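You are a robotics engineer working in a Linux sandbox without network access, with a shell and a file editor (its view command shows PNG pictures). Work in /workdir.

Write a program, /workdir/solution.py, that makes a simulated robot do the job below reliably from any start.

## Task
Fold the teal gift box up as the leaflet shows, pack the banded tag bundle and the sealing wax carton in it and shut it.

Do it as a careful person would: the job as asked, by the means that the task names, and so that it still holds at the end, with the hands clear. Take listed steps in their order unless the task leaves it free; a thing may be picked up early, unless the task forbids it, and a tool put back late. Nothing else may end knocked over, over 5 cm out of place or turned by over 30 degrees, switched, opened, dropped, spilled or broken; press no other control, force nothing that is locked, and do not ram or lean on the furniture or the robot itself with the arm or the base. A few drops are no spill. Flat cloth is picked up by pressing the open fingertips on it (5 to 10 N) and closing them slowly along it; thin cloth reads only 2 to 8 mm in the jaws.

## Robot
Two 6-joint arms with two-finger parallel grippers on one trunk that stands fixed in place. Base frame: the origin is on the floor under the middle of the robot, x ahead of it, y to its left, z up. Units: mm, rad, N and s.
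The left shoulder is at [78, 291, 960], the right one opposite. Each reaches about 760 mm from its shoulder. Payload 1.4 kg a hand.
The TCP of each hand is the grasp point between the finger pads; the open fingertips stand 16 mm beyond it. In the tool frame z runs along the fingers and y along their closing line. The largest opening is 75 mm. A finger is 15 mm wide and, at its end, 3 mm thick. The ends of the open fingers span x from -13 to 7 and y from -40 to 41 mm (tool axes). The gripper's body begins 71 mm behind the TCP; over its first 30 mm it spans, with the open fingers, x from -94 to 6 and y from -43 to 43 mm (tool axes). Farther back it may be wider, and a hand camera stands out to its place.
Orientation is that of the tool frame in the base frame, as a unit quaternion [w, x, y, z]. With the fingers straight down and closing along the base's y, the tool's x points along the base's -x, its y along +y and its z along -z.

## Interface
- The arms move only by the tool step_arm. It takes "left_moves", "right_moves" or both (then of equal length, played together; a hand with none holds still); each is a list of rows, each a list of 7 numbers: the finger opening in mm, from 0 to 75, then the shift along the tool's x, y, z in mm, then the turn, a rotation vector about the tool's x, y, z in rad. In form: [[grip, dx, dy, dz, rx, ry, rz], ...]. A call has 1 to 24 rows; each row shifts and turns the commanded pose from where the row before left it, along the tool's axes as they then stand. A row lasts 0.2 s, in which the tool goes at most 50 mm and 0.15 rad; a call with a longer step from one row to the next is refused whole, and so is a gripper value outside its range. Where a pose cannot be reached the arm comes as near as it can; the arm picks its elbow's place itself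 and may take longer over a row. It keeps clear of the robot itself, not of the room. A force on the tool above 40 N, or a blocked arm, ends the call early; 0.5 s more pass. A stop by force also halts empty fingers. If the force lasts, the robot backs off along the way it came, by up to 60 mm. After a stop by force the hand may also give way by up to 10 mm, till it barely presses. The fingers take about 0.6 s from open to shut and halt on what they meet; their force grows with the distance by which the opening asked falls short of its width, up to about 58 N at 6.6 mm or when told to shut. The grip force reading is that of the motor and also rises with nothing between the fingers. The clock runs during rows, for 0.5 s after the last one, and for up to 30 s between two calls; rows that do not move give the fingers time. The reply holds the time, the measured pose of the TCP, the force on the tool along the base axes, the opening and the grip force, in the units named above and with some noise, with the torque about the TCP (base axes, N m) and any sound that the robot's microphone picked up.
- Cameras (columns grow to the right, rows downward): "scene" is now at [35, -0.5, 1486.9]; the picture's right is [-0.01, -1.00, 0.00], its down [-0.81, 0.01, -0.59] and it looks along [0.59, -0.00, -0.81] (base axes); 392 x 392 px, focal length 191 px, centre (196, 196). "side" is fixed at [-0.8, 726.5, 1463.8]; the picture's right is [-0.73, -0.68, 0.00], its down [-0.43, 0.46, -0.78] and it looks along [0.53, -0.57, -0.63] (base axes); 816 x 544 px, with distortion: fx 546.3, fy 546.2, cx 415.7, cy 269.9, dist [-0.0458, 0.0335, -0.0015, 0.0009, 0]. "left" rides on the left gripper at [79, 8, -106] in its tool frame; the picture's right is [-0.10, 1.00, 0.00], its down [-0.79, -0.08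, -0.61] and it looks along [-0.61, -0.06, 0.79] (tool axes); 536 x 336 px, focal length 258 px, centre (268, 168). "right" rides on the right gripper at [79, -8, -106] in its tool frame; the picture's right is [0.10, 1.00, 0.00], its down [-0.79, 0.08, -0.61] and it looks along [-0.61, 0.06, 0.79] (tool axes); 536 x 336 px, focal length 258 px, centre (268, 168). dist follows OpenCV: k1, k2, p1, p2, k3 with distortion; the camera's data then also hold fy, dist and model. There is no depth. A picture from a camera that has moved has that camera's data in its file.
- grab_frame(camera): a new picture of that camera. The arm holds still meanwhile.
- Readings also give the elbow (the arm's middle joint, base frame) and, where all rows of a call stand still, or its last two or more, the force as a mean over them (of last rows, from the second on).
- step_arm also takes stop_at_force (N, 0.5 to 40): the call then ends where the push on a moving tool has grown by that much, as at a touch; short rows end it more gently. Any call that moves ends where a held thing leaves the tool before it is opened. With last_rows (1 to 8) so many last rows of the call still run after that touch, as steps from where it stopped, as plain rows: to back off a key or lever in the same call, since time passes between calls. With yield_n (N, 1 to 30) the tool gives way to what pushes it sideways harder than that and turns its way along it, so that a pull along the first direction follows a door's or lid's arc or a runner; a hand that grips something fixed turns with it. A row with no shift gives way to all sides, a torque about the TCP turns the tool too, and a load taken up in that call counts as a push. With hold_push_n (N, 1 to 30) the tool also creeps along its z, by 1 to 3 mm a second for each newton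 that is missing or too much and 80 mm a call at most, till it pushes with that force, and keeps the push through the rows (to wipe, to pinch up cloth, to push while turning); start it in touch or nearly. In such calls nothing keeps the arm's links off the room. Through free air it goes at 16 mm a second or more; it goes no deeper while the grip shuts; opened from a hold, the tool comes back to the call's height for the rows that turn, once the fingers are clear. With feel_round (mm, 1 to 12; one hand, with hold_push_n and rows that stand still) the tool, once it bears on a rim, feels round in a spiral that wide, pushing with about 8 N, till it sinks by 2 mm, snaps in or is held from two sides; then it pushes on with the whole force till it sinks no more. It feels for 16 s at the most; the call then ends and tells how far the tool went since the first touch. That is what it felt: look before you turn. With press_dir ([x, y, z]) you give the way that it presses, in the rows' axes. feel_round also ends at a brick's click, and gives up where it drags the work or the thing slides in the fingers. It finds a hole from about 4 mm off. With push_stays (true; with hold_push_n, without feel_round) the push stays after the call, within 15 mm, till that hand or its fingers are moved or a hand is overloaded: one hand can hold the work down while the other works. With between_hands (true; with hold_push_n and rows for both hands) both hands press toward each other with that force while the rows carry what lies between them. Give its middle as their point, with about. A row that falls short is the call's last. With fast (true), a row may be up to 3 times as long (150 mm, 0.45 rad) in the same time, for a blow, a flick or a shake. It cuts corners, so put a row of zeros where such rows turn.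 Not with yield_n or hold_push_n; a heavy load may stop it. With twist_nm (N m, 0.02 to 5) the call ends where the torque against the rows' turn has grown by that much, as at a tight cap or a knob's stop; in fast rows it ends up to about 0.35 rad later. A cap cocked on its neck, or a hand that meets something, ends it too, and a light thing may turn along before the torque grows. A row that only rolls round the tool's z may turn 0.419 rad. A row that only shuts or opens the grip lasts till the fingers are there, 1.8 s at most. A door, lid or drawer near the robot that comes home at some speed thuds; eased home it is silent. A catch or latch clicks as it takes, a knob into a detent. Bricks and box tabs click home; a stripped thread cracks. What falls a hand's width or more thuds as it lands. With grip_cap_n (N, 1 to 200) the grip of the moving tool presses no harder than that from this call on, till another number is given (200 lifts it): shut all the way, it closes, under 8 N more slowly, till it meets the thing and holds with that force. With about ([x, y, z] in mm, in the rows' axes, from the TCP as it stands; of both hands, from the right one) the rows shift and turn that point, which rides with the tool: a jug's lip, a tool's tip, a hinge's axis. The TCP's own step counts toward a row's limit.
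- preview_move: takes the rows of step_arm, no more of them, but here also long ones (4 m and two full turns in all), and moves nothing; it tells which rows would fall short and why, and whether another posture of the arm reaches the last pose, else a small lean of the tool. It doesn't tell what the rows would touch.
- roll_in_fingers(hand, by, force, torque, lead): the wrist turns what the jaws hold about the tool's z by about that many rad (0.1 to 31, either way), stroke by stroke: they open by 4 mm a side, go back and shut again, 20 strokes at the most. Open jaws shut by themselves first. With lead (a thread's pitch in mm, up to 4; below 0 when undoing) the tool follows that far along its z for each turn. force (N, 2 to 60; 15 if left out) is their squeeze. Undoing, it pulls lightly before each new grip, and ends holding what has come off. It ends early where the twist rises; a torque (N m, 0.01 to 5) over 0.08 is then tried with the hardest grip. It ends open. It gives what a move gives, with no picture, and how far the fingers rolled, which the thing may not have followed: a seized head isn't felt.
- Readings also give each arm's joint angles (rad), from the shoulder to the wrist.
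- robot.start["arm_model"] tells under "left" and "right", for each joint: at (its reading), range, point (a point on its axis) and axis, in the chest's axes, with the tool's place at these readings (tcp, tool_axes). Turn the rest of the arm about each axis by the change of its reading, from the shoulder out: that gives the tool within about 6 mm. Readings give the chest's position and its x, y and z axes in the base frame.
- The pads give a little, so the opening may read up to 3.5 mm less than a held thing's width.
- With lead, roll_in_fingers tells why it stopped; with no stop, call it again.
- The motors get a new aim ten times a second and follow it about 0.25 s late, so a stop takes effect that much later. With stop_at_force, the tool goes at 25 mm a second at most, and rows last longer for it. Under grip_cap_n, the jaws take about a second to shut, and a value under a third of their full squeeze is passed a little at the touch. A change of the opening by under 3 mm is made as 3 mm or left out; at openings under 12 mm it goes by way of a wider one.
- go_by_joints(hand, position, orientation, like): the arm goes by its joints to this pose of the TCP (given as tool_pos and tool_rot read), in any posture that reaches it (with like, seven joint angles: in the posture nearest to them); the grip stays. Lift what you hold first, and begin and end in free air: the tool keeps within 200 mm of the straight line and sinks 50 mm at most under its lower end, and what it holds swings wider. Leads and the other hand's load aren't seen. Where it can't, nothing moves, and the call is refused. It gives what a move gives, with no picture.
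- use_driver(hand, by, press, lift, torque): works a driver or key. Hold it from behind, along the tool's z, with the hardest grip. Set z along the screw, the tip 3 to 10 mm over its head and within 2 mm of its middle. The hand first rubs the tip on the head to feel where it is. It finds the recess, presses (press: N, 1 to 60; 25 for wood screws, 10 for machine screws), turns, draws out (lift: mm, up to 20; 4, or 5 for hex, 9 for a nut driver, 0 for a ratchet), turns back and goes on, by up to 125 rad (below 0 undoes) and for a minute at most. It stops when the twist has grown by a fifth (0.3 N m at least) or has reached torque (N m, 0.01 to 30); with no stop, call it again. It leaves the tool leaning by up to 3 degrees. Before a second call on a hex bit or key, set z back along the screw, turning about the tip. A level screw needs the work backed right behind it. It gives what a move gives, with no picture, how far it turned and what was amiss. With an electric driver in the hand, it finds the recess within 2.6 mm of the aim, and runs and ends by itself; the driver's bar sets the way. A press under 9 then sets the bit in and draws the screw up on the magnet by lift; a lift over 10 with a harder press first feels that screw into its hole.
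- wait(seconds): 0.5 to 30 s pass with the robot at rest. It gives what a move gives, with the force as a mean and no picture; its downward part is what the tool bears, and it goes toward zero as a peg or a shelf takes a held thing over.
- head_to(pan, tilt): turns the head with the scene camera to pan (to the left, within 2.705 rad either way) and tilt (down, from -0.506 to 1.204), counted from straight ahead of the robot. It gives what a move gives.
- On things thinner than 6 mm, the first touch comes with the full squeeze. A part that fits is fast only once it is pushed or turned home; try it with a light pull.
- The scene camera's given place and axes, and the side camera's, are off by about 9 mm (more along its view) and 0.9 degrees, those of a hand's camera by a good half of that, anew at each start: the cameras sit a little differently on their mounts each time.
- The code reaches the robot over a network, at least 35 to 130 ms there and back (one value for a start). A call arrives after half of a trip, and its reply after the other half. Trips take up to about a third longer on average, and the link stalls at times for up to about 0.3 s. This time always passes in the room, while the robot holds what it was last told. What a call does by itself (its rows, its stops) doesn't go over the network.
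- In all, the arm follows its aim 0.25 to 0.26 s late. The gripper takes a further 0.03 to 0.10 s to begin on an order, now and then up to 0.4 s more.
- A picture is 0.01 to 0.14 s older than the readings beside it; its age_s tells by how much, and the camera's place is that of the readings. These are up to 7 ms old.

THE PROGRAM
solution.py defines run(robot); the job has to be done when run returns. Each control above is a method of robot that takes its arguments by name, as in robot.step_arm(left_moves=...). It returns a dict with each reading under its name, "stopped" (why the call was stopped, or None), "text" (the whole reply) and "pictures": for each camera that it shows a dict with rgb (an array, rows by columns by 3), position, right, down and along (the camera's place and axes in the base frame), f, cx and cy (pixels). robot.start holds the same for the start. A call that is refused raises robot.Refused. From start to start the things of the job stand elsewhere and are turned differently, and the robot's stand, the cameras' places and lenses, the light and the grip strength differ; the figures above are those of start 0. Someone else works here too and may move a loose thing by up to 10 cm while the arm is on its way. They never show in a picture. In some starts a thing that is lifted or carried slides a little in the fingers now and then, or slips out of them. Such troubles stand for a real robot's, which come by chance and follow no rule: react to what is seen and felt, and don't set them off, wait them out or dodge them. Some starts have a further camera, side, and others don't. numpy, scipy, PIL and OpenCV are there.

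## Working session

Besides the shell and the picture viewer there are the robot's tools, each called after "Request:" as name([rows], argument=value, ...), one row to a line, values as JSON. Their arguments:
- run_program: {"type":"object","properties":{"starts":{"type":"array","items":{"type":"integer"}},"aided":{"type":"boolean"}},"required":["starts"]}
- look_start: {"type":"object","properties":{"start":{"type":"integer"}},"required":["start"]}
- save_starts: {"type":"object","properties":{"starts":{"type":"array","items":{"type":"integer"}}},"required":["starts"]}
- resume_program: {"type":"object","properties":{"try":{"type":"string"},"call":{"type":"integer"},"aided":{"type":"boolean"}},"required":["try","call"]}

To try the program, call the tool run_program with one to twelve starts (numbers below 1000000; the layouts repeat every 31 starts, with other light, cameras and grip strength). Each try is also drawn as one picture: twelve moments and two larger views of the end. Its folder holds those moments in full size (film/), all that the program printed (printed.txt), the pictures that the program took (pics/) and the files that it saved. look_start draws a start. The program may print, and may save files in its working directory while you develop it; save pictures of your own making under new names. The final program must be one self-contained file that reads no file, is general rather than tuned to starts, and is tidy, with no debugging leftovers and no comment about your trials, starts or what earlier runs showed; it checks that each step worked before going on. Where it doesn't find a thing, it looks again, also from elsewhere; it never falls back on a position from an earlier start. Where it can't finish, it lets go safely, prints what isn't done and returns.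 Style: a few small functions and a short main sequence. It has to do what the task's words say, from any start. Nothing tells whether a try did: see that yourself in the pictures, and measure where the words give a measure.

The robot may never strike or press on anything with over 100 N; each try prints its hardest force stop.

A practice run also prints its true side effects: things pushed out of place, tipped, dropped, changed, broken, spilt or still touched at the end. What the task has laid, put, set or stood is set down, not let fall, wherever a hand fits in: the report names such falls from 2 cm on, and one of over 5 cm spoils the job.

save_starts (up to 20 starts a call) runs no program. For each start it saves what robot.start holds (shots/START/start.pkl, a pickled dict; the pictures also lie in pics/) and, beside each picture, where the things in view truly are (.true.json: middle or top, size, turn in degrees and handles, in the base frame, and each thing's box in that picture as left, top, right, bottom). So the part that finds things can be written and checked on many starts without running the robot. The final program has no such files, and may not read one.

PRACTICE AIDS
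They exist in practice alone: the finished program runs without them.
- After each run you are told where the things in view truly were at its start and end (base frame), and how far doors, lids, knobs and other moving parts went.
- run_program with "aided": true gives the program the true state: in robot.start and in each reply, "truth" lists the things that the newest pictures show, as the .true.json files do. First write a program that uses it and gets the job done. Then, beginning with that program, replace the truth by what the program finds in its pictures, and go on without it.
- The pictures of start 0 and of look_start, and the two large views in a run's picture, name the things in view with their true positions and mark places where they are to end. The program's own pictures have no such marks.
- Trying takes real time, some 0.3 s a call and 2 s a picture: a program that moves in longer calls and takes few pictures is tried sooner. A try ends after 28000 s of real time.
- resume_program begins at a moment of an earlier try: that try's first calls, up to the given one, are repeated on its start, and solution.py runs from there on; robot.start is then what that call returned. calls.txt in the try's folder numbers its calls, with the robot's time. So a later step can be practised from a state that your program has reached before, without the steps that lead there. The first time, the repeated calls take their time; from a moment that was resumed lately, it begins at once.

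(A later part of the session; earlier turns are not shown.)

```bash
cd /workdir; cat src/d_move.py dev/devrig.py
```

```text
# ---------------------------------------------------------------- moving

STICTION = vec(4, 10, 8, 6, 6, 5) / 1000        # rad by which each joint trails its aim
STIFFNESS = vec(80, 80, 80, 10, 10, 10)         # N m per rad
FINGERTIPS = (0, 0, TIP)
APART = 45                                      # mm that the arms keep between them


class Aim:
    """A point of the tool at a place, with the tool's axes, its opening and the force it pushes with; `pace` is in mm a row."""

    def __init__(self, place, axes, opening=None, point=FINGERTIPS, push=(0, 0, 0), pace=40):
        self.place, self.axes, self.opening = vec(*place), axes, opening
        self.point, self.push, self.pace = vec(*point), vec(*push), pace

    def tool(self):
        return pose(self.place - self.axes @ self.point, self.axes)

    def balls(self, coarse=False):
        return moved(self.tool(), hand_balls(round(self.opening), coarse))

    def but(self, **changes):
        return Aim(**{**vars(self), **changes})

    def shifted(self, *by):
        return self.but(place=self.place + by)

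    def seen_from(self, frame):
        return self.but(place=apply(frame, self.place), axes=frame[:3, :3] @ self.axes, push=frame[:3, :3] @ self.push)


class Arm:
    """Turns wanted joint angles into rows, allowing for the joints' friction and give."""

    def __init__(self, hand):
        self.hand, self.slack, self.bias = hand, np.zeros(6), np.zeros(6)

    def read(self, reply):
        w, *axis = vec(*reply[self.hand + '_tool_rot'])
        turn = 2 * np.arctan2(norm(axis), w) * vec(*axis) / max(norm(axis), 1e-9)
        self.measured = pose(reply[self.hand + '_tool_pos'], rot(turn))
        self.q, self.width = backward(self.hand, self.measured), reply[self.hand + '_gripper_width']

    def start_afresh(self):
        self.wanted, self.command, self.push = self.q, self.measured, np.zeros(3)

    def bearable(self, q, point, push):
        """As much of a push as the arm can keep up between calls without counting as blocked."""
        lead = forward(self.hand, q + joint_torques(self.hand, q, point, push) / STIFFNESS) - forward(self.hand, q)
        return push * min(1, 82 / max(norm(lead[:3, 3]), 1))

    def command_for(self, q, point, push):
        self.slack = np.clip(self.slack + (q - self.wanted) / .002, -1, 1)
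        self.wanted, self.push = q, push
        return forward(self.hand, q + STICTION * self.slack + self.bias + joint_torques(self.hand, q, point, push) / STIFFNESS)

    def rows_needed(self, command, speed):
        D = inv(self.command) @ command
        return int(max(norm(D[:3, 3]) / 49, norm(rotvec(D[:3, :3])) / .148) / speed) + 1

    def rows_to(self, command, count):
        rows = []
        for left in range(count, 0, -1):
            D = inv(self.command) @ command
            row = np.r_[np.round(D[:3, 3] / left, 1), np.round(rotvec(D[:3, :3]) / left, 3)]
            self.command = self.command @ nudge(row)
            rows.append([float(self.opening), *map(float, row)])
        return rows


class Rig:
    """The robot, with what is known of it and of the box."""

    def __init__(self, robot):
        self.robot, self.arms = robot, {h: Arm(h) for h in HANDS}
        pictures = robot.start['pictures']
        self.take(robot.start)
        for arm in self.arms.values():
            arm.start_afresh()
            arm.opening = 75
        self.given_mounts = {h: inv(self.arms[h].measured) @ camera_pose(pictures[h]) for h in HANDS}
        self.belief = Belief({h: find_mount(pictures[h], h) for h in HANDS})

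    def take(self, reply):
        self.reply = reply
        for arm in self.arms.values():
            arm.read(reply)

    def tool(self, hand):
        return self.belief.tool(hand, self.arms[hand].q)

    def aimed(self, hand):
        return self.belief.tool(hand, self.arms[hand].wanted)

    def play(self, path, speed=1, **options):
        """Runs a list of {hand: (joints, opening, point, push)}; tells whether every row was done."""
        rows = {h: [] for h in path[0]}
        path = path[:-1] + [{h: (q, opening, point, self.arms[h].bearable(q, point, push)) for h, (q, opening, point, push) in path[-1].items()}]
        for moment in path:
            commands = {}
            for h, (q, opening, point, push) in moment.items():
                self.arms[h].opening = opening
                commands[h] = self.arms[h].command_for(q, point, push)
            count = max(self.arms[h].rows_needed(commands[h], speed) for h in rows)
            for h in rows:
                rows[h] += self.arms[h].rows_to(commands[h], count)
        if speed > 1:
            options['fast'] = True
        for i in range(0, len(next(iter(rows.values()))), 24):
            self.take(self.robot.step_arm(**{h + '_moves': r[i:i + 24] for h, r in rows.items()}, **options))
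            short = [h for h in rows if self.reply['stopped'] or any(key.startswith(h + ' hand') for key in self.reply)]
            if short:
                for h in short if i + 24 >= len(rows[short[0]]) else rows:
                    self.arms[h].start_afresh()
                return False
        return True

    def go(self, ways, frame=None, **options):
        """Takes each hand straight through its list of aims, both in step. Aims are in the box's frame unless another is given."""
        frame = self.belief.box() if frame is None else frame
        now = {h: (self.aimed(h), self.arms[h].push, self.arms[h].opening) for h in ways}
        path = []
        for k in range(max(map(len, ways.values()))):
            legs, count = {}, 1
            for h, way in ways.items():
                aim, (T, push, opening) = way[min(k, len(way) - 1)].seen_from(frame), now[h]
                start, turn = apply(T, aim.point), rotvec(aim.axes @ T[:3, :3].T)
                count = max(count, norm(aim.place - start) / aim.pace, norm(aim.tool()[:3, 3] - T[:3, 3]) / 40,
                            norm(turn) / min(.12, aim.pace / 250), norm(aim.push - push) / 6)
                legs[h] = (aim, start, T[:3, :3], turn, push)
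                now[h] = (aim.tool(), aim.push, opening if aim.opening is None else aim.opening)
            for t in np.linspace(0, 1, int(np.ceil(count - 1e-3)) + 1)[1:]:
                path.append({h: (self.belief.joints(h, aim.but(place=start + t * (aim.place - start), axes=rot(t * turn) @ R).tool()),
                                 now[h][2], aim.point, push + t * (aim.push - push))
                             for h, (aim, start, R, turn, push) in legs.items()})
        return self.play(path, **options)

    def settle(self, hand):
        """Learns from a rest in free air by how much the arm misses its aim."""
        arm = self.arms[hand]
        arm.bias = np.clip(arm.bias + .5 * (arm.wanted - arm.q), -.012, .012)

    def reachable_above(self, hand, T, height):
        """Joint angles with the fingertips above those of T, leant outward as far as the wrist needs."""
        tips = apply(T, FINGERTIPS)
        tips[2] = max(tips[2], TABLE + height)
        out = tips - SHOULDER[hand]
        heading, best = np.degrees(np.arctan2(out[1], out[0])), None
        for lean in (*range(0, 61, 5), *range(-5, -31, -5)):
            q = self.belief.joints(hand, Aim(tips, leaning(lean, heading) @ T[:3, :3]).tool())
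            if best is None or joint_room(q) > joint_room(best):
                best = q
            if joint_room(q) > .06:
                break
        return best

    def between(self, hand, start, goal):
        """Joint angles from one posture to another, never lower than the line between both ends."""
        ends = [apply(forward(hand, q), FINGERTIPS) for q in (start, goal)]
        way = []
        for t in np.linspace(0, 1, int(max(abs(goal - start).max() / .2, norm(ends[1] - ends[0]) / 50)) + 2)[1:]:
            q = start + t * (goal - start)
            T = forward(hand, q)
            sunk = (1 - t) * ends[0][2] + t * ends[1][2] - apply(T, FINGERTIPS)[2]
            higher = backward(hand, pose((0, 0, sunk)) @ T)
            way.append(higher if sunk > 1 and joint_room(higher) > .02 else q)
        return way

    def commanded_balls(self, hand):
        arm = self.arms[hand]
        return arm_balls(hand, backward(hand, arm.command), arm.opening)

    def route(self, hand, goal, opening):
        """A way to those joint angles that keeps clear of the robot, the other arm and the box."""
        start, other = self.arms[hand].wanted, self.commanded_balls(OTHER[hand])
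        frames, to_box, best = panel_frames(self.belief.angles()), inv(self.belief.box()), (-np.inf, None)

        def room(q):
            balls, own = arm_balls(hand, q, opening), moved(to_box @ self.belief.tool(hand, q), hand_balls(round(opening), True))
            return min(body_room(hand, balls), gap(balls, other) - APART, box_gap(own, frames) - 8)

        def aside(q, swing, up):
            return self.reachable_above(hand, pose((0, 0, up)) @ self.belief.tool(hand, q - vec(swing, 0, 0, 0, 0, 0)), 0)

        enough = min(room(start), room(goal), 0) - 1
        for swing, up in ((0, 0), (.25, 0), (0, 80), (.5, 40), (.25, 150), (.8, 100), (.5, 220)):
            stops = [start, aside(start, swing, up), aside(goal, swing, up), goal] if swing or up else [start, goal]
            way = [q for a, b in zip(stops, stops[1:]) for q in self.between(hand, a, b)]
            least = min(map(room, way))
            if least > best[0] and min(map(joint_room, way)) > -.02:
                best = (least, way)
            if best[0] > enough:
                break
        return best[1] or [goal]

    def rise(self, hand, height):
        """Lifts a hand straight up if its fingertips are lower than that."""
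        if apply(self.aimed(hand), FINGERTIPS)[2] < TABLE + height - 3:
            T = self.belief.tool(hand, self.reachable_above(hand, self.aimed(hand), height))
            self.go({hand: [Aim(apply(T, FINGERTIPS), T[:3, :3])]}, pose())

    def travel(self, hand, aim, height=80, frame=None):
        """Takes a hand over the top of the box to rest above an aim."""
        frame = self.belief.box() if frame is None else frame
        self.rise(hand, min(height, 80))
        opening = self.arms[hand].opening if aim.opening is None else aim.opening
        way = self.route(hand, self.reachable_above(hand, frame @ aim.tool(), height), opening)
        done = self.play([{hand: (q, opening, FINGERTIPS, np.zeros(3))} for q in way + way[-1:]], 2)
        if done:
            self.settle(hand)
        return done

    def park(self, *hands):
        for h in hands:
            self.travel(h, Aim((290, 470 * SIDE[h], TABLE + 190), hand_axes(90 + 35 * SIDE[h], 20, 35 * SIDE[h])), 190, pose())

    def picture(self, camera):
        picture = dict(self.robot.grab_frame(camera=camera)['pictures'][camera], name=camera)
        if camera in HANDS:
            picture['joints'] = backward(camera, camera_pose(picture) @ inv(self.given_mounts[camera]))
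        picture['arms'] = {h: (arm.q, arm.width) for h, arm in self.arms.items()}
        return picture

    def arms_in(self, picture):
        """Which pixels of a picture the robot's own arms may cover."""
        hidden, to_camera = np.zeros(picture['rgb'].shape[:2], np.uint8), inv(self.belief.camera(picture))
        for h, (q, width) in picture['arms'].items():
            balls = moved(to_camera @ self.belief.tool(h, q) @ inv(forward(h, q)), arm_balls(h, q, width, False))
            for ball in balls[balls[:, 2] > 50 + balls[:, 3]]:
                radius = (ball[3] + (1 if h == picture['name'] else 8)) * picture['f'] * norm(ball[:3]) / ball[2] ** 2
                cv2.circle(hidden, tuple(int(v) for v in project(picture, ball[:3])), int(radius) + 1, 1, -1)
        return hidden

    def look(self, camera, picture=None):
        """Updates the belief from one picture; tells whether the box was seen as believed."""
        picture = picture or self.picture(camera)
        x, P, met, seen = self.belief.fit(picture, self.arms_in(picture))
        self.last_fit = (picture, met, seen)
        if met < max(12, .4 * seen):
            return False
        self.belief.x, self.belief.P = x, P
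        return True


import os, pickle, time
def fmt(v,n=1): return '['+' '.join(f'{x:.{n}f}' for x in v)+']'
SHORT={'left side':'near','right side':'far','front wall':'front','wall top':'top','inner wall':'inner','back wall':'back','lid':'lid','lid flap':'flap',
 'left front ear':'near front ear','right front ear':'far front ear','left back ear':'near back ear','right back ear':'far back ear','left lid wing':'near wing','right lid wing':'far wing'}
ABB={n:(''.join(w[0] for w in n.split()) if ' ' in n else n) for n in CREASES}
def variant(): return int(os.getcwd().split('start')[-1].split('_')[0])//31
def draw(belief,c,k=1):
    im=cv2.resize(c['rgb'][...,::-1],None,fx=k,fy=k,interpolation=cv2.INTER_CUBIC); T=inv(belief.camera(c))@belief.box()
    for n,F in panel_frames(belief.angles()).items():
        Q=apply(T@F,raised(PANELS[n][3]))
        for a,b in zip(Q,np.roll(Q,1,0)):
            if min(a[2],b[2])>10: cv2.line(im,*[tuple(int(v) for v in np.clip(((project(c,x)+.5)*k-.5)*16,-1e6,1e6)) for x in(a,b)],(0,0,255),1,cv2.LINE_AA,4)
    return im
class Spy:
    def __init__(s,robot): s.r=robot; s.n=0; s.truth={}; s.start=robot.start; s.Refused=robot.Refused; s.log=[]; s.note(robot.start); s.t=robot.start.get('time',0)
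    def note(s,r):
        if 'time' in r and 'left_tool_pos' in r or not hasattr(s,'fresh'): s.fresh=set()
        for t in r.get('truth') or []: n=t['name'].replace('teal gift box ',''); s.truth[SHORT.get(n,n)]=t; s.fresh.add(SHORT.get(n,n))
        s.t=r.get('time',getattr(s,'t',0))
    def __getattr__(s,name):
        def call(**kw):
            r=getattr(s.r,name)(**kw); s.n+=1; s.note(r)
            s.log.append((s.n,name,{k:v for k,v in r.items() if k not in('pictures','text')}))
            for k,v in r.items():
                if (k=='stopped' or k.startswith(('left hand','right hand')) or 'sound' in k or 'hear' in k) and v: print(f'   !{s.n} {k[:5]}: {str(v)[:95]}')
            return r
        return call
    def angles(s): return {n:t['now'] for n,t in s.truth.items() if 'now' in t}
    def place(s): t=s.truth['teal gift box']; return vec(*t['centre'][:2],t['yaw'])
class Dev(Rig):
    AID=True
    def __init__(s,robot,state=None):
        robot=Spy(robot); s.shown={}
        if state:
            d=pickle.load(open(state,'rb')); s.robot=robot; robot.n=d.pop('n'); robot.truth={**d.pop('truth'),**robot.truth}
            arms=d.pop('arms'); b=d.pop('belief'); s.__dict__.update(d)
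            s.arms={h:Arm(h) for h in HANDS}; s.belief=Belief(b['mounts']); s.belief.__dict__.update(b)
            for h in HANDS: s.arms[h].__dict__.update(arms[h])
        else: Rig.__init__(s,robot)
    def mark(s,name=''):
        d={k:v for k,v in vars(s).items() if k not in('robot','last_fit')}
        d.update(n=s.robot.n,truth=s.robot.truth,arms={h:vars(a) for h,a in s.arms.items()},belief=vars(s.belief))
        pickle.dump(d,open(f'state{s.robot.n}.pkl','wb')); print('MARK',s.robot.n,name)
    def aid(s):
        b=s.belief
        for n,a in s.robot.angles().items():
            if n in s.robot.fresh: b.expect(n,a,.3)
        if 'teal gift box' in s.robot.fresh:
            b.unsettle(20,10); H=np.eye(len(b.x))[b.PLACE:b.ANGLE]; K=b.P@H.T@inv(H@b.P@H.T+np.diag([.5,.5,.35])**2)
            b.x=b.x+K@(s.robot.place()-H@b.x); b.P=b.P-K@H@b.P
    def look(s,camera,picture=None):
        picture=picture or s.picture(camera)
        if s.AID: s.aid()
        pickle.dump(dict(picture={k:v for k,v in picture.items() if k not in('teal','light')},belief=vars(s.belief),truth=s.robot.truth,fresh=s.robot.fresh),open(f'look{s.robot.n:03d}.pkl','wb'))
        before=apply(inv(s.belief.box())@s.tool(camera),FINGERTIPS) if camera in HANDS else s.belief.x[48:51].copy()
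        ok=Rig.look(s,camera,picture)
        after=apply(inv(s.belief.box())@s.tool(camera),FINGERTIPS) if camera in HANDS else s.belief.x[48:51]
        if s.VERB or not ok: print(f'  {s.robot.n} look {camera[0]} {s.last_fit[1]}/{s.last_fit[2]} {"" if ok else "BAD"} d{fmt(after-before)}')
        cv2.imwrite(f'fit{s.robot.n:03d}.png',draw(s.belief,picture))
        return ok
    VERB=False
    def changes(s):
        out=[f'{ABB[n]}={a:.0f}' for n,a in s.robot.angles().items() if abs(a-s.shown.get(n,0))>1.5]
        s.shown.update({n:a for n,a in s.robot.angles().items() if abs(a-s.shown.get(n,0))>1.5})
        if 'teal gift box' in s.robot.truth and (abs(s.robot.place()-s.shown.get('box',0))>(2,2,1)).any(): s.shown['box']=s.robot.place(); out.append('box'+fmt(s.shown['box'],0))
        return ' '.join(out)
    def go(s,ways,frame=None,tag=None,**kw):
        F=s.belief.box() if frame is None else frame
        r=Rig.go(s,ways,frame,**kw)
        if tag is not None:
            print(f'{s.robot.n} {s.robot.t:.0f}s {tag}',*[f"{h[0]} e{fmt(apply(inv(F)@s.tool(h),w[-1].point)-w[-1].place,0)} g{s.arms[h].width:.0f}" for h,w in ways.items()],s.changes())
        return r
    def play(s,path,speed=1,**kw):
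        for h in path[0]:
            m=min(joint_room(p[h][0]) for p in path)
            if m<0.0: print('   UNREACHABLE',h,round(m,2),fmt(min((p[h][0] for p in path),key=joint_room),2))
        return Rig.play(s,path,speed,**kw)
    def say(s,*a): print(s.robot.n,f'{s.robot.t:.0f}s',*a,s.changes())
STATE=None
def run(robot):
    g=Dev(robot,STATE); t=time.time()
    try: main(g)
    finally: pickle.dump(g.robot.log,open('log.pkl','wb')); print('real',round(time.time()-t))
```

```bash
cd /workdir; cat dev/ops0.py dev/ops1.py dev/ops2.py dev/x1.py dev/b.sh
```

```text
def heading_of(g,hand,place):
    d=vec(*place[:2])-apply(inv(g.belief.box()),SHOULDER[hand])[:2]
    return np.degrees(np.arctan2(d[1],d[0]))
def natural(g,hand,place,lean=0,roll=0,**kw):
    h=heading_of(g,hand,place); return Aim(place,hand_axes(h+90+roll,lean,h),**kw)
def commanded(g,hand,aim,box=None):
    aim=aim.seen_from(g.belief.box() if box is None else box); q=g.belief.joints(hand,aim.tool())
    return q,q+joint_torques(hand,q,aim.point,aim.push)/STIFFNESS
def room(g,hand,aims,box=None):
    """rad; body distance counted at 200 mm a rad"""
    r=9
    for a in aims:
        q,c=commanded(g,hand,a,box); r=min(r,joint_room(q),joint_room(c))
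        if r<0: return r
        r=min(r,.05+body_room(hand,arm_balls(hand,c,a.opening or 0))/200)
    return r
def least_lean(g,hand,place,roll=0,need=.12,start=0,**kw):
    for l in range(start,66,5):
        a=natural(g,hand,place,l,roll,**kw)
        if room(g,hand,[a])>need: break
    return a
def err(g):
    t=g.robot.angles(); b=g.belief.angles()
    return ' '.join(f'{ABB[n]}:{b[n]:.0f}/{t[n]:.0f}' for n in t if abs(b[n]-t[n])>2.5)
def begin(g):
    b=g.belief
    g.park(*HANDS); pic=g.picture('scene')
    for i,(v,s) in enumerate(zip(g.robot.place()+(4,-3,1),(15,15,3))): b.assume(48+i,v,s)
    g.look('scene',pic)
def calibrate(g,hand):
    spots={LEFT:[((-20,60,110),0,0),((0,210,90),-50,10),((20,-60,70),50,25),((70,0,50),-70,0),((-90,-20,50),60,0)],
           RIGHT:[((-40,-130,110),0,0),((30,-120,60),60,10),((-90,-80,50),-60,10)]}[hand]
    for place,roll,lean in spots:
        a=least_lean(g,hand,place,roll,start=lean,opening=75)
        g.travel(hand,a,place[2]); g.look(hand)
FLAT={'far':((94,0),0,51.2),'near':((-94,0),180,51.2),'inner':((0,-137.6),-90,54.4),'far wing':((89.6,235),0,42.9),'near wing':((-89.6,235),180,42.9),'flap':((0,300.6),90,42.4)}
PAR=dict(t0=-3,P=25,t2=52)
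def lift_aims(name,angle,along,pitch,flip,t1,t2):
    origin,out,L=FLAT[name]; F=flat_pose(*origin,out,0); e=L*cos(angle)+HALF*sin(angle); dz=7.5*abs(sin(pitch))
    s=-1 if flip else 1; P=PAR['P']; t0=PAR['t0'] if angle<5 else -2
    a=min((67 if angle<5 else 70)-e,26) if angle<50 else 4
    def at(z,lean,opening,push=0,pace=40,order=None,x=-a):
        return Aim((x-3,along,z+dz),hand_axes(180*flip,lean,0,pitch*s),opening if order is None else order,(0,-s*(opening/2+3),TIP),(0,0,-push),pace).seen_from(F)
    w=a+e; w0=min(75,w+8); top=max(25,L*sin(angle)+12)
    A=dict(above=at(top,0,w0,x=-a-4),land=[at(10,t0/2,w0,x=-a-4),at(2,t0,w0,6,5,x=-a-4)],
        near=[at(2,t0,w,6),at(2,t0,w,P)],shut=[at(2,t0,w,P,order=0)],
        tilt=[at(2.5,t1,w,P,28 if angle<3 else 20,0)],ease=[at(2.5,t1,w,P,19,0).shifted(0,0,.3*(i%2)) for i in range(2 if angle<3 else 8)]+[at(2.5,t1,w,10,19,0)],
        free=[at(4,t1,w,0,order=75),at(10,t1,w,0,order=75),at(40,0,75,x=-a-6)],
        over=[at(3,t2,3,8,22,0,x=-3)],back=[at(2.5,-10,3,6,22,0,x=-2)],off=[at(6,-10,3,0,order=40,x=0),at(L+15,0,3,order=40,x=8)],w=w)
    if name=='inner':
        A['back']=[at(3+51*sin(f),t2,3,2,12,0,x=-3-51*(1-cos(f))) for f in(20,40,55)]; A['back']+=still(A['back'][-1],8)
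        A['back']+=[at(3+51*sin(27),12,3,0,22,0,x=-3-51*(1-cos(27)))]; A['off']=[at(28,12,3,0,order=40,x=-9),at(95,5,3,order=40,x=-20)]
    if angle>=50: A.update(land=[at(10,0,w0),at(2,0,w0,8,5)],near=[at(2,0,w0*k,9) for k in(.75,.5,.25,.1)],shut=[at(2,0,3,9,order=0,x=-2)])
    return A
def clear(g,aims,skip=(),angles={}):
    F=panel_frames({**g.belief.angles(),**angles}); return min(box_gap(a.but(opening=a.opening or 60*bool(a.point[1])).balls(True),F,skip) for a in aims)
def best_lift(g,hand,name,angle,alongs=(0,),need=.05):
    for t1,t2 in ((46,PAR['t2']),(38,PAR['t2']),(36,48),(32,44),(30,40),(28,35)):
        if angle<3: t1=min(t1,34)
        c=[]
        for along,pitch,flip in product(alongs,(0,10,-10,20,-20,30,-30),(0,1)):
            A=lift_aims(name,angle,along,pitch,flip,t1,t2); r=room(g,hand,[A['over'][-1],A['above'],A['near'][-1],A['back'][-1]]+A['tilt']*int(angle<50))
            if r>need and clear(g,A['tilt']+A['near'][-1:],[n for n in PANELS if name in lineage(n) or n in lineage(name)+['base']])>4: c.append((min(r,.15)-abs(pitch)*.003-abs(along)*.0002+.03*(abs(g.arms[hand].q-commanded(g,hand,A['above'])[0]).max()<.5),along,pitch,flip,t1,t2))
        if c: return max(c)[1:]
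def still(aim,n): return [aim.shifted(0,0,.3*(i%2)) for i in range(n)]
def lift(g,hand,name,alongs=(0,)):
    b=g.belief; arm=g.arms[hand]; log=[]
    def now(): return b.angles()[name]+(b.angles()['top'] if name=='inner' else 0)
    def note(k):
        t=g.robot.angles(); log.append(f'{k} g{arm.width:.0f}/{g.reply[hand+"_gripper_force"]:.0f} F{g.reply[hand+"_wrist_force"][2]:.0f} a{t.get(name,0)+(t.get("top",0) if name=="inner" else 0):.0f}')
    plan=best_lift(g,hand,name,now(),alongs)
    if plan is None: print('no plan',name); return False
    A=lift_aims(name,now(),*plan)
    if abs(arm.q-commanded(g,hand,A['above'])[0]).max()>.3:
        g.travel(hand,A['above']); g.go({hand:[A['above']]}); g.look(hand); A=lift_aims(name,now(),*plan)
    g.go({hand:[A['above']]+A['land']+A['near']},grip_cap_n=200)
    g.go({hand:A['shut']},grip_cap_n=16 if now()<8 else 19 if now()<28 else 28); note(f'w{A["w"]:.0f}')
    if arm.width>28 and now()<50:
        g.go({hand:A['tilt']+A['ease']}); note('tilt')
    if arm.width<28 and now()>12:
        g.go({hand:A['over']+still(A['over'][-1],15)},grip_cap_n=35); note('over')
        g.go({hand:A['back']+A['off']},grip_cap_n=200) or g.go({hand:A['off']}); b.expect(name,68,8)
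    else:
        g.go({hand:A['free']},grip_cap_n=200) or g.go({hand:A['free'][1:]}); b.expect(name,now()*1.5+15,12)
    b.unsettle(3,1.5); g.look(hand); g.say(name,plan,' | '.join(log))
    return True
def fold(g,name,alongs=(0,),enough=62,tries=4):
    b=g.belief
    for k in range(tries):
        if b.angles()[name]+(b.angles()['top'] if name=='inner' else 0)>enough or not lift(g,LEFT,name,alongs): break
    g.mark()

def follow(g,hand,before,turning=True):
    b=g.belief; D=g.tool(hand)@inv(before)
    if not turning: D=pose(apply(g.tool(hand),FINGERTIPS)-apply(before,FINGERTIPS))
    turn=np.degrees(np.arctan2(D[1,0]-D[0,1],D[0,0]+D[1,1])); a,c=apply(before,FINGERTIPS),apply(g.tool(hand),FINGERTIPS)
    b.x[48:50]=(c+rot((0,0,np.radians(turn)))@(b.box()[:3,3]-a))[:2]; b.x[50]+=turn
def carry_aims(name,angle,along,pitch,flip):
    origin,out,L=FLAT[name]; F=flat_pose(*origin,out,0); s=-1 if flip else 1; t=(angle-90)/2; dz=7.5*abs(sin(pitch))
    at=lambda z,w,pace=30: Aim((z*cos(angle),along,z+dz),hand_axes(180*flip,t,0,pitch*s),w,pace=pace).seen_from(F)
    return at(65,45),at(18,45,20),at(18,0)
def carry(g,goal,hand=LEFT):
    b=g.belief; c=[]; start=b.x[48:51].copy(); ang=b.angles()
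    for name,along,pitch,flip in product(('near','far'),(0,-35,35),range(-30,31,10),(0,1)):
        if ang[name]<55: continue
        A=carry_aims(name,ang[name],along,pitch,flip); r=min(room(g,hand,A[:2]),room(g,hand,A[:2],flat_pose(*goal)))
        if r>.03 and clear(g,A[:2],(name,))>2: c.append((min(r,.2)-abs(pitch)*.003-abs(along)*.0005,name,along,pitch,flip))
    name,*plan=max(c)[1:]; above,open_,shut=carry_aims(name,ang[name],*plan)
    g.travel(hand,above); g.go({hand:[above,open_]}); g.go({hand:[shut]},grip_cap_n=35); before=g.tool(hand); w=g.arms[hand].width
    frames=[flat_pose(*(start+t*(vec(*goal)-start))) for t in(.25,.5,.75,1)]
    g.go({hand:[shut.seen_from(F).but(pace=18) for F in frames]},pose()); follow(g,hand,before); pred=b.x[48:51].copy()
    g.go({hand:[open_]*2+[above]},grip_cap_n=200); b.unsettle(4,2); g.look(hand); g.say('carry',name,plan,f'g{w:.0f}',fmt(pred,0))

def touching(name,angles,spot,axes,opening=0,floor=4,point=FINGERTIPS):
    """the aim at which the hand just touches the panel's outer face near spot"""
    frames=panel_frames(angles); F=frames[name]; out=-F[:3,2]; back=vec(out[0],out[1],max(out[2],1e-6)); back/=norm(back)
    p=apply(F,(*spot,0)); p[2]=max(p[2],floor); aim=Aim(p+back*60,axes,opening,point)
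    b=aim.balls(); d=60.
    for _ in range(25):
        m=panel_gap(b,frames,name)
        if m<.2 or d<-15: break
        d-=m; b[:,:3]-=back*m
    return aim.but(place=p+back*d),out,back
def push_way(name,angles,spot,axes,stops,lever,k):
    way=[]; rest=angles[name]
    for i,a in enumerate(stops):
        aim,out,back=touching(name,{**angles,name:a},spot,axes)
        if i==0: way.append(aim.but(place=aim.place+back*12))
        way.append(aim.but(push=-out*k*max(0,min(a-rest,.47*a))/lever,pace=12))
    return way
def orientations(g,hand,place,rolls=(-90,-60,-30,0,30,60,90),leans=(0,15,30,45),sides=(0,)):
    h=heading_of(g,hand,place)
    return [((r,l,s),hand_axes(h+90+r,l,h+s)) for r in rolls for l in leans for s in (sides if l else (0,))]
def arm_of(g,hand,aim): return arm_balls(hand,commanded(g,hand,aim)[1],aim.opening)
def plan_push(g,hand,name,spot,stops,lever,k,holds):
    ang=g.belief.angles(); other=OTHER[hand]; P=[]; H=[]
    carried=[n for n in PANELS if name in lineage(n)]
    few=[stops[0],stops[len(stops)//2],stops[-1]]; frames=[panel_frames({**ang,name:s}) for s in few]; spots=[apply(F[name],(*spot,0)) for F in frames]
    for key,axes in orientations(g,hand,spots[1],sides=(-50,0,50)):
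        if room(g,hand,[Aim(spots[1],axes)])<.05: continue
        w=push_way(name,ang,spot,axes,few,lever,k); r=room(g,hand,w)
        if r<.05: continue
        c=min(box_gap(a.balls(),F,carried) for a,F in zip(w[1:],frames))
        stand=np.mean([norm(a.place-p) for a,p in zip(w[1:],spots)])
        P.append((min(r,.2)*30+min(c,8)-stand*.5-key[1]*.05,key,axes,w,r,c,stand))
    for place in holds:
        for key,axes in orientations(g,other,place,rolls=(-60,0,60),leans=(0,10,20,30,40,50)):
            a=Aim((*place,4),axes,0,push=(0,0,-13)); r=room(g,other,[a,a.shifted(0,0,70).but(push=(0,0,0))])
            if r<.05: continue
            c=min(box_gap(a.balls(True),F,('base','front','back')) for F in frames)
            H.append((min(r,.15)*30+min(c,10)-key[1]*.08-norm(place)*.03,key,a,r,c))
    P=sorted(P,key=lambda x:-x[0])[:15]; H=sorted(H,key=lambda x:-x[0])[:60]; best=None
    PB=[np.vstack([arm_of(g,hand,a) for a in (p[3][0].shifted(0,0,60),*p[3][1:])]) for p in P]
    for h in H:
        hb=arm_of(g,other,h[2])
        for p,pb in zip(P,PB):
            G=gap(hb,pb); s=p[0]+h[0]+min(G-60,0)*.5
            if best is None or s>best[0]: best=(s,p,h,G)
    s,p,h,G=best
    print(f'plan {name} {hand[0]} {p[1]} r{p[4]:.2f} c{p[5]:.0f} st{p[6]:.0f} | hold {fmt(h[2].place[:2],0)} {h[1]} r{h[3]:.2f} c{h[4]:.0f} | gap {G:.0f}')
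    return p[2],h[2]
def hold(g,hand,aim,height=80):
    g.travel(hand,aim,height); g.go({hand:[aim.but(push=(0,0,0)).shifted(0,0,3),aim]})
HOLDS=[(u,v) for u in(-45,0,45) for v in(-40,0,40)]
def do_push(g,hand,name,spot,stops,lever,k,holds=HOLDS,stage=False):
    other=OTHER[hand]; b=g.belief
    stops=[b.angles()[name]]+[s for s in stops if s>b.angles()[name]+5]
    axes,h=plan_push(g,hand,name,spot,stops,lever,k,holds)
    w=push_way(name,b.angles(),spot,axes,stops,lever,k)
    g.rise(other,80)
    if gap(g.commanded_balls(other),arm_of(g,hand,w[0].shifted(0,0,60)))<APART: g.park(other)
    g.travel(hand,w[0].but(opening=0)); hold(g,other,h); b.unsettle(2,1); g.look(hand)
    w=push_way(name,b.angles(),spot,axes,stops,lever,k)
    g.go({hand:w[:2]})
    if stage:
        for a,s in zip(w[2:],stops[1:]):
            g.go({hand:[a]},tag=f'{s} ff{fmt(a.push)}')
    else: g.go({hand:w[2:]},tag=name)
    g.go({hand:[w[-1]]*6},tag='held')
    g.go({hand:[a.but(push=(0,0,0),pace=25) for a in w[:0:-2]]+[w[0]]},tag='back')
    b.expect(name,SET*stops[-1],10); g.rise(hand,80); b.unsettle(2,1); g.look(hand); g.say()

def best_hold(g,hand,places,busy,press=15,frames=None):
    best=(-1e9,None); frames=frames or [panel_frames(g.belief.angles())]
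    for place in places:
        for key,axes in orientations(g,hand,place,rolls=(-60,0,60),leans=(0,15,30,45),sides=(-50,0,50)):
            a=Aim((*place,4),axes,0,push=(0,0,-press)); r=room(g,hand,[a,a.shifted(0,0,70).but(push=(0,0,0))])
            if r<.05: continue
            c=min(box_gap(a.balls(True),F,('base','back')) for F in frames); G=gap(arm_of(g,hand,a),busy)
            s=min(r,.15)*30+min(c,10)-key[1]*.08-norm(place)*.03+min(G-60,0)*.5
            if s>best[0]: best=(s,a,f'hold {place} {key} r{r:.2f} c{c:.0f} G{G:.0f}')
    print(best[2]); return best[1]
RP=dict(k=3.2,r=36)
def roll_aims(f0,along,pitch,flip):
    F=flat_pose(along,0,90,0); s=-1 if flip else 1; dz=7.5*abs(sin(pitch)); r=RP['r']
    def at(v,z,lean,w,push=(0,0),pace=12,order=None):
        return Aim((v,0,z),hand_axes(180*flip,lean,0,pitch*s),w if order is None else order,(0,-s*w/2,TIP),(push[0],0,push[1]),pace).seen_from(F)
    def arc(a,off=0):
        f=RP['k']*min(a,2.2*max(a-f0,0))/r; d=HALF+off+dz*.5
        return at(-86.6-r*cos(a)-d*sin(a),HALF+r*sin(a)-d*cos(a),min(48,max(25,105-a)),75,(f*sin(a),f*cos(a)))
    f=RP['k']*90/r
    return dict(above=at(-165,60,48,75,pace=40),land=[at(-160,9+dz,48,75,pace=25),arc(f0,3)],
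        up=[arc(a) for a in np.linspace(f0,88,5)[1:]],
        over=[at(-88,r,42,75,(f,0),25),at(-88,r,42,44,(f,0))],
        level=[at(-88,r-4,18,42,(f*.8,-4),20)],down=[at(-88,20,10,40,(f*.6,-10),6),at(-88,6+dz,2,37,(f*.4,-13),6)],
        shut=[at(-88,5+dz,0,w,(f*.2,-7)) for w in(30,23,16,10)]+[at(-88,5+dz,0,9,(0,-5),order=0)],
        off=[at(-103,10+dz,0,40),at(-103,75,0,40,pace=30)])
def roll(g,hand=RIGHT,stop=None):
    b=g.belief; other=OTHER[hand]; c=[]; f0=b.angles()['front']
    for along,pitch,flip in product((0,-12,12),range(-40,41,10),(0,1)):
        A=roll_aims(f0,along,pitch,flip); r=room(g,hand,[A['above']]+[A[k][-1] for k in('land','up','over','down','shut','off')])
        if r>.05:
            cl=clear(g,[A['down'][-1]],('base','front','top','inner'),{'near front ear':90,'far front ear':90,'near':85,'far':85})
            c.append((min(r,.15)-abs(pitch)*.003+min(cl,8)*.01,along,pitch,flip,round(r,2),round(cl)))
    print('roll',max(c)[1:]); plan=max(c)[1:4]; A=roll_aims(f0,*plan)
    busy=np.vstack([arm_of(g,hand,A[k][-1]) for k in('up','level','down','shut')])
    h=best_hold(g,other,[(u,v) for u in(-30,0,30) for v in(20,40,60)],busy,22)
    hold(g,other,h); g.travel(hand,A['above']); g.go({hand:[A['above']]}); b.unsettle(2,1); g.look(hand); g.picture('scene')
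    A=roll_aims(b.angles()['front'],*plan); g.go({hand:A['land']},tag='land'); g.mark()
    def both(aims,tag):
        before=g.tool(other); g.go({hand:aims,other:[h.but(push=h.push-a.push*(1,1,0)*.8) for a in aims]},tag=tag); follow(g,other,before,False)
    both(A['up'],'up'); aim=A['up'][-1]; more=0
    for _ in range(4):
        short=(aim.place-apply(inv(b.box())@g.tool(hand),aim.point))[1]
        if short<2 or more>5: break
        more+=min(.25*short,2.5); both([aim.but(push=aim.push+(0,more,0))],f'more{more:.1f}')
    g.picture(hand)
    for k,share in(('over',1),('level',.8),('down',.5),('shut',0)): both([a.but(push=a.push+(0,more*share,0)) for a in A[k]],k); g.picture(hand)
    g.go({hand:A['off']},tag='off'); g.rise(other,80); g.park(*HANDS); g.look('scene'); g.say()

def tip_corners(w): return np.array([(x,s*(w/2+t),TIP) for x in(-8,7) for s in(-1,1) for t in(0,3)])
def touched(g,hand,height=0):
    b=g.belief; arm=g.arms[hand]; low=lambda x: apply(b.tool(hand,arm.q,x),tip_corners(arm.width))[:,2].min()-TABLE
    was=low(b.x); b.learn(low,height,1); print(f'   touch {was:.1f} -> {low(b.x):.1f}')
def show(g,names=('front','top','inner','near','far','near front ear','far front ear')):
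    g.picture('scene'); t=g.robot.angles(); print('      ',' '.join(f'{ABB[n]}={t[n]:.0f}' for n in names),'F',fmt(g.reply['right_wrist_force'],0),fmt(g.reply['left_wrist_force'],0))
def pinch_aims(name,angle,along,pitch,flip,tilt,press):
    origin,out,L=FLAT[name]; F=flat_pose(*origin,out,0); s=-1 if flip else 1; dz=7.5*abs(sin(pitch))
    at=lambda x,z,w,pace=30,push=0: Aim((x,along,z+dz),hand_axes(180*flip,tilt,0,pitch*s),w,pace=pace,push=(0,0,-push)).seen_from(F)
    out=20*cos(angle)
    return dict(above=at(out,68,45),down=at(out,16,45,20),shut=at(1,16,0),press=at(1,16,0,push=press))
def best_pinch(g,hand,name,busy,press=20):
    ang=g.belief.angles(); best=(-1e9,)
    for along,pitch,flip,tilt in product((-40,-20,0,20,40),range(-30,31,10),(0,1),(0,-8)):
        A=pinch_aims(name,ang[name],along,pitch,flip,tilt,press); r=room(g,hand,[A['above'],A['down'],A['press']])
        if r<.02: continue
        c=clear(g,[A['down']],(name,'base')); G=min(gap(arm_of(g,hand,A[k]),busy) for k in('above','press'))
        s=min(r,.15)*30+min(c,10)*.5-abs(pitch)*.04-abs(along)*.01+tilt*.2+min(G-60,0)*.5
        if s>best[0]: best=(s,A,f'pinch {name} {along,pitch,flip,tilt} r{r:.2f} c{c:.0f} G{G:.0f}')
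    print(best[2]); return best[1]
def pinch(g,hand,A):
    g.travel(hand,A['above'],68); g.go({hand:[A['above'],A['down']]}); g.go({hand:[A['shut']]},grip_cap_n=30); g.go({hand:[A['press']]},tag='pinch')
def unpinch(g,hand,A):
    g.go({hand:[A['shut'],A['down'],A['down'],A['above']]},grip_cap_n=200)
def roll_aims(along,pitch,flip):
    F=flat_pose(along,0,90,0); s=-1 if flip else 1; dz=7.5*abs(sin(pitch))
    def at(v,z,lean,w,push=(0,0),pace=12,order=None,roll=0):
        return Aim((v,0,z+dz),hand_axes(180*flip,lean,0,pitch*s),w if order is None else order,(0,-s*w/2,TIP),(push[0],0,push[1]),pace).seen_from(F)
    def arc(a,r,rest,off=0):
        f=(6.4*max(min(a-rest,.6*a),0)+2.5*max(a-70,0))/r; d=HALF+off
        return at(-86.6-r*cos(a)-d*sin(a),max(HALF+r*sin(a)-d*cos(a),2),50,75,(f*sin(a),f*cos(a)))
    return dict(above=at(-165,60,50,75,pace=40),land=[at(-160,12,50,75,pace=25),at(-160,2,50,75,(0,-5),5)],
        first=[at(-142,2,50,75,(1,-1))]+[arc(a,50,0) for a in(15,35,55,75,90)]+still(arc(90,50,0),6),
        again=[arc(60,50,60).but(pace=25),arc(40,50,60,12).but(pace=25),arc(45,31,50,8).but(pace=25)]+[arc(a,31,50) for a in(60,75,90)],
        over=[at(-88,31,50,56,(9,0))]*2+[at(-88,31,40,55,(7,-3)),at(-88,27,31,54,(2,-12))],
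        ease=[at(-88,31,36,54,(7,-2))]+still(at(-88,31,36,54,(7,-2)),2),
        down=[at(-88,26,28,51,(6,-9)),at(-88,18,18,43,(5,-10)),at(-88,13,8,31,(4,-7)),at(-88,12,2,20,(3,-4))],
        shut=[at(-88,12,0,9,(0,-2),order=0)],
        wiggle=[at(-88,12,a,9,(0,-2),20,0) for a in(7,-7,0)],
        off=[at(-103,13,0,40)]*2+[at(-103,75,0,40,pace=30)])
def roll(g,hand=RIGHT,stop=None):
    b=g.belief; other=OTHER[hand]; c=[]; ang=b.angles()
    for along,pitch,flip in product((0,-12,12),range(-40,41,10),(0,1)):
        A=roll_aims(along,pitch,flip); r=room(g,hand,[A['above']]+[A[k][-1] for k in('land','again','over','down','shut','off')])
        if r>.05:
            cl=clear(g,[A['down'][-1]],('base','front','top','inner'),{'near front ear':90,'far front ear':90,'near':85,'far':85})
            c.append((min(r,.15)-abs(pitch)*.003+min(cl,8)*.01-abs(along)*.0005,along,pitch,flip,round(r,2),round(cl)))
    print('roll',max(c)[1:]); plan=max(c)[1:4]; A=roll_aims(*plan)
    busy=np.vstack([arm_of(g,hand,A[k][-1]) for k in('again','over','down','shut')])
    H=best_pinch(g,other,'far',busy); pinch(g,other,H)
    g.travel(hand,A['above']); g.go({hand:[A['above']]}); b.unsettle(2,1); g.look(hand)
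    g.go({hand:A['land']},tag='land',grip_cap_n=200); touched(g,hand); g.mark()
    def both(k,**kw):
        aims=A[k]; h=H['press']; g.go({hand:aims,other:[h.but(push=h.push-a.push*(1,1,0)*.7) for a in aims]},tag=k,**kw); show(g)
    for k in('first','again','over'): both(k)
    g.picture(hand); g.mark()
    unpinch(g,other,H); show(g); H=best_pinch(g,other,'near',busy); pinch(g,other,H); show(g); g.mark()
    for k in('ease','down'): both(k); g.picture(hand)
    both('shut',grip_cap_n=200); both('wiggle'); g.picture(hand)
    g.go({hand:A['off']},tag='off'); unpinch(g,other,H); g.park(other); show(g); g.mark()
def click(g,hand=RIGHT):
    best=(-1e9,)
    for flip,pitch,lean in product((0,1),range(-30,31,10),range(-30,31,10)):
        a=Aim((0,-83,56),hand_axes(180*flip,lean,0,pitch),36,push=(0,0,-16),pace=8); r=room(g,hand,[a,a.shifted(0,0,25).but(push=(0,0,0))])
        s=min(r,.12)*300-abs(pitch)*.5-abs(lean)*1.5
        if s>best[0]: best=(s,a,(flip,pitch,lean,round(r,2)))
    print('click',best[2]); a=best[1]; up=a.shifted(0,0,22).but(push=(0,0,0),pace=30)
    g.travel(hand,up,78); g.go({hand:[up]}); g.belief.unsettle(3,2); g.look(hand)
    g.go({hand:[up,a.but(push=(0,0,0)),a]+still(a,3)},tag='click'); g.go({hand:[up]}); show(g)
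STATE='/workdir/runs/025_start12/state169.pkl'
def main(g):
    roll(g); click(g); g.mark()
#!/bin/bash
cd /workdir; cat src/[a-y]_*.py dev/devrig.py "$@" > solution.py; python3 -m py_compile solution.py && echo built
```

View /workdir/runs/034_start12/film.png

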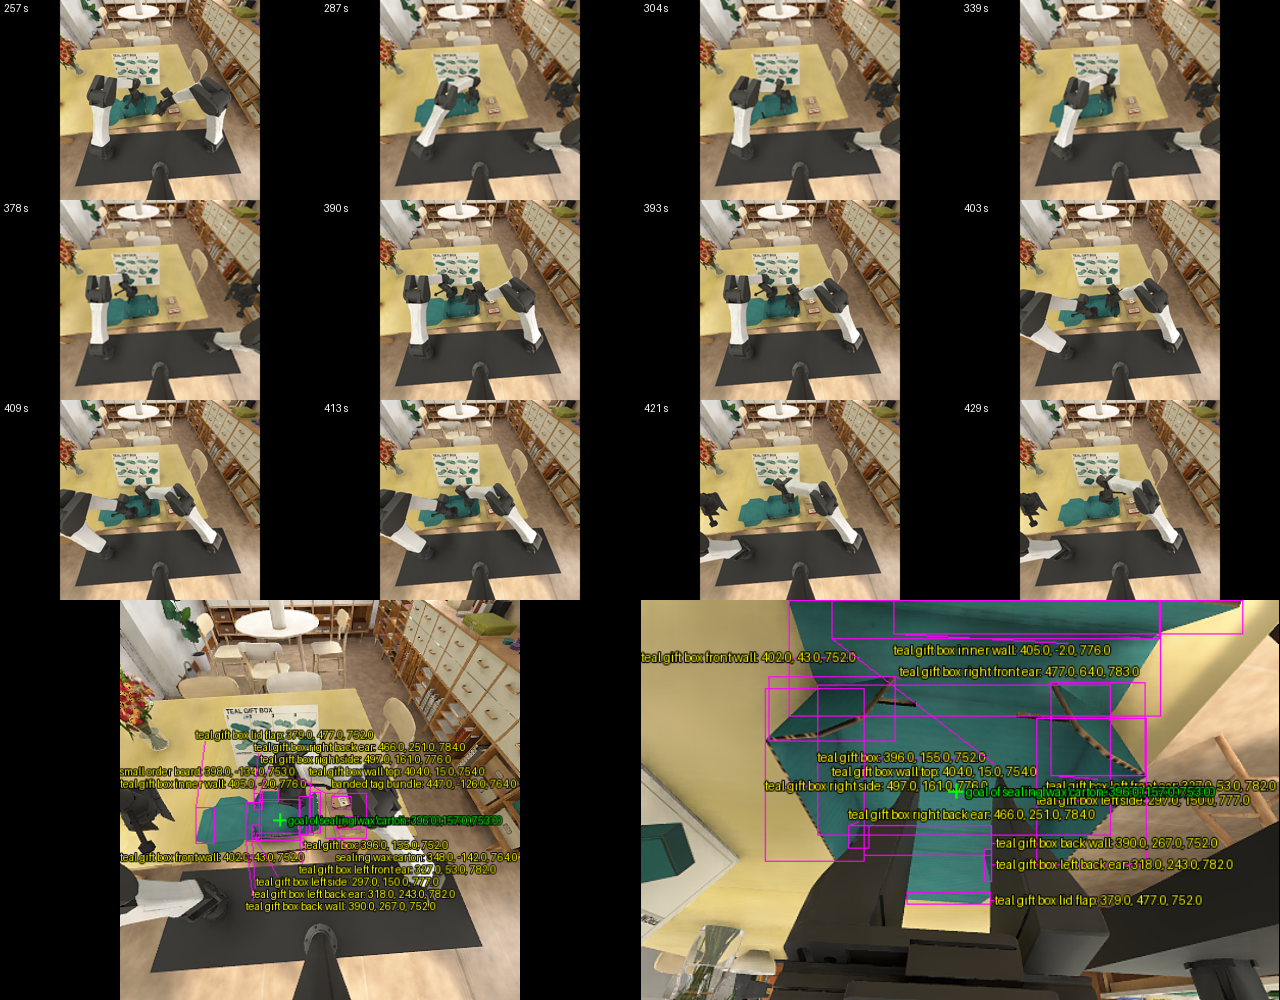

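```bash
cd /workdir; ls runs/034_start12 runs/034_start12/pics | head -70; cat dev/sheet.py; cat runs/034_start12/calls.txt | tail -48 | cut -c1-150
```

```text
runs/034_start12:
calls.txt
film
film.png
fit177.png
fit211.png
log.pkl
look177.pkl
look211.pkl
pics
printed.txt
solution.py
state178.pkl
state185.pkl
state192.pkl
state208.pkl
state214.pkl

runs/034_start12/pics:
208_left.json
208_left.png
217_right.json
217_right.png
220_scene.json
220_scene.png
222_scene.json
222_scene.png
224_scene.json
224_scene.png
225_right.json
225_right.png
227_scene.json
227_scene.png
232_scene.json
232_scene.png
234_scene.json
234_scene.png
235_right.json
235_right.png
237_scene.json
237_scene.png
238_right.json
238_right.png
240_scene.json
240_scene.png
242_scene.json
242_scene.png
243_right.json
243_right.png
248_scene.json
248_scene.png
251_right.json
251_right.png
254_scene.json
254_scene.png
#!/usr/bin/env python3
"""sheet.py out cols scale files..."""
import sys,cv2,numpy as np,os
out,cols,sc=sys.argv[1],int(sys.argv[2]),float(sys.argv[3])
ims=[]
for f in sys.argv[4:]:
    im=cv2.imread(f); k=sc*536/im.shape[1]
    im=cv2.resize(im,None,fx=k,fy=k,interpolation=cv2.INTER_CUBIC if k>1 else cv2.INTER_AREA)
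    cv2.putText(im,os.path.basename(f)[:-4],(3,14),0,.5,(0,0,255),1); ims.append(im)
H=max(i.shape[0] for i in ims);W=max(i.shape[1] for i in ims)
ims=[np.pad(i,((0,H-i.shape[0]),(0,W-i.shape[1]),(0,0))) for i in ims]
while len(ims)%cols: ims.append(ims[0]*0)
cv2.imwrite('/workdir/v/'+out+'.png',np.vstack([np.hstack(ims[i:i+cols]) for i in range(0,len(ims),cols)]))
167 368.3 s step_arm
168 369.7 s step_arm
169 369.8 s grab_frame
170 371.9 s step_arm
171 373.9 s step_arm
172 375.3 s step_arm
173 376.2 s step_arm
174 377.6 s step_arm
175 380.7 s step_arm
176 381.5 s step_arm
177 381.6 s grab_frame
178 383.3 s step_arm
179 387.6 s step_arm
180 387.7 s grab_frame
181 390.1 s step_arm
182 390.2 s grab_frame
183 392.8 s step_arm
184 392.9 s grab_frame
185 393.0 s grab_frame
186 395.2 s step_arm
187 395.3 s grab_frame
188 398.6 s step_arm
189 400.0 s step_arm
190 401.4 s step_arm
191 403.3 s step_arm
192 403.4 s grab_frame
193 405.2 s step_arm
194 405.3 s grab_frame
195 405.4 s grab_frame
196 408.9 s step_arm
197 408.9 s grab_frame
198 409.1 s grab_frame
199 410.4 s step_arm
200 410.5 s grab_frame
201 412.7 s step_arm
202 412.8 s grab_frame
203 412.9 s grab_frame
204 414.5 s step_arm
205 416.7 s step_arm
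206 417.5 s step_arm
207 421.1 s step_arm
208 421.2 s grab_frame
209 423.8 s step_arm
210 424.7 s step_arm
211 424.8 s grab_frame
212 427.6 s step_arm
213 428.8 s step_arm
214 428.9 s grab_frame
```

```bash
cd /workdir/runs/034_start12; python3 ../../dev/sheet.py a 2 1.3 fit177.png pics/217_right.png pics/225_right.png fit211.png
```

```text
(no output)
```

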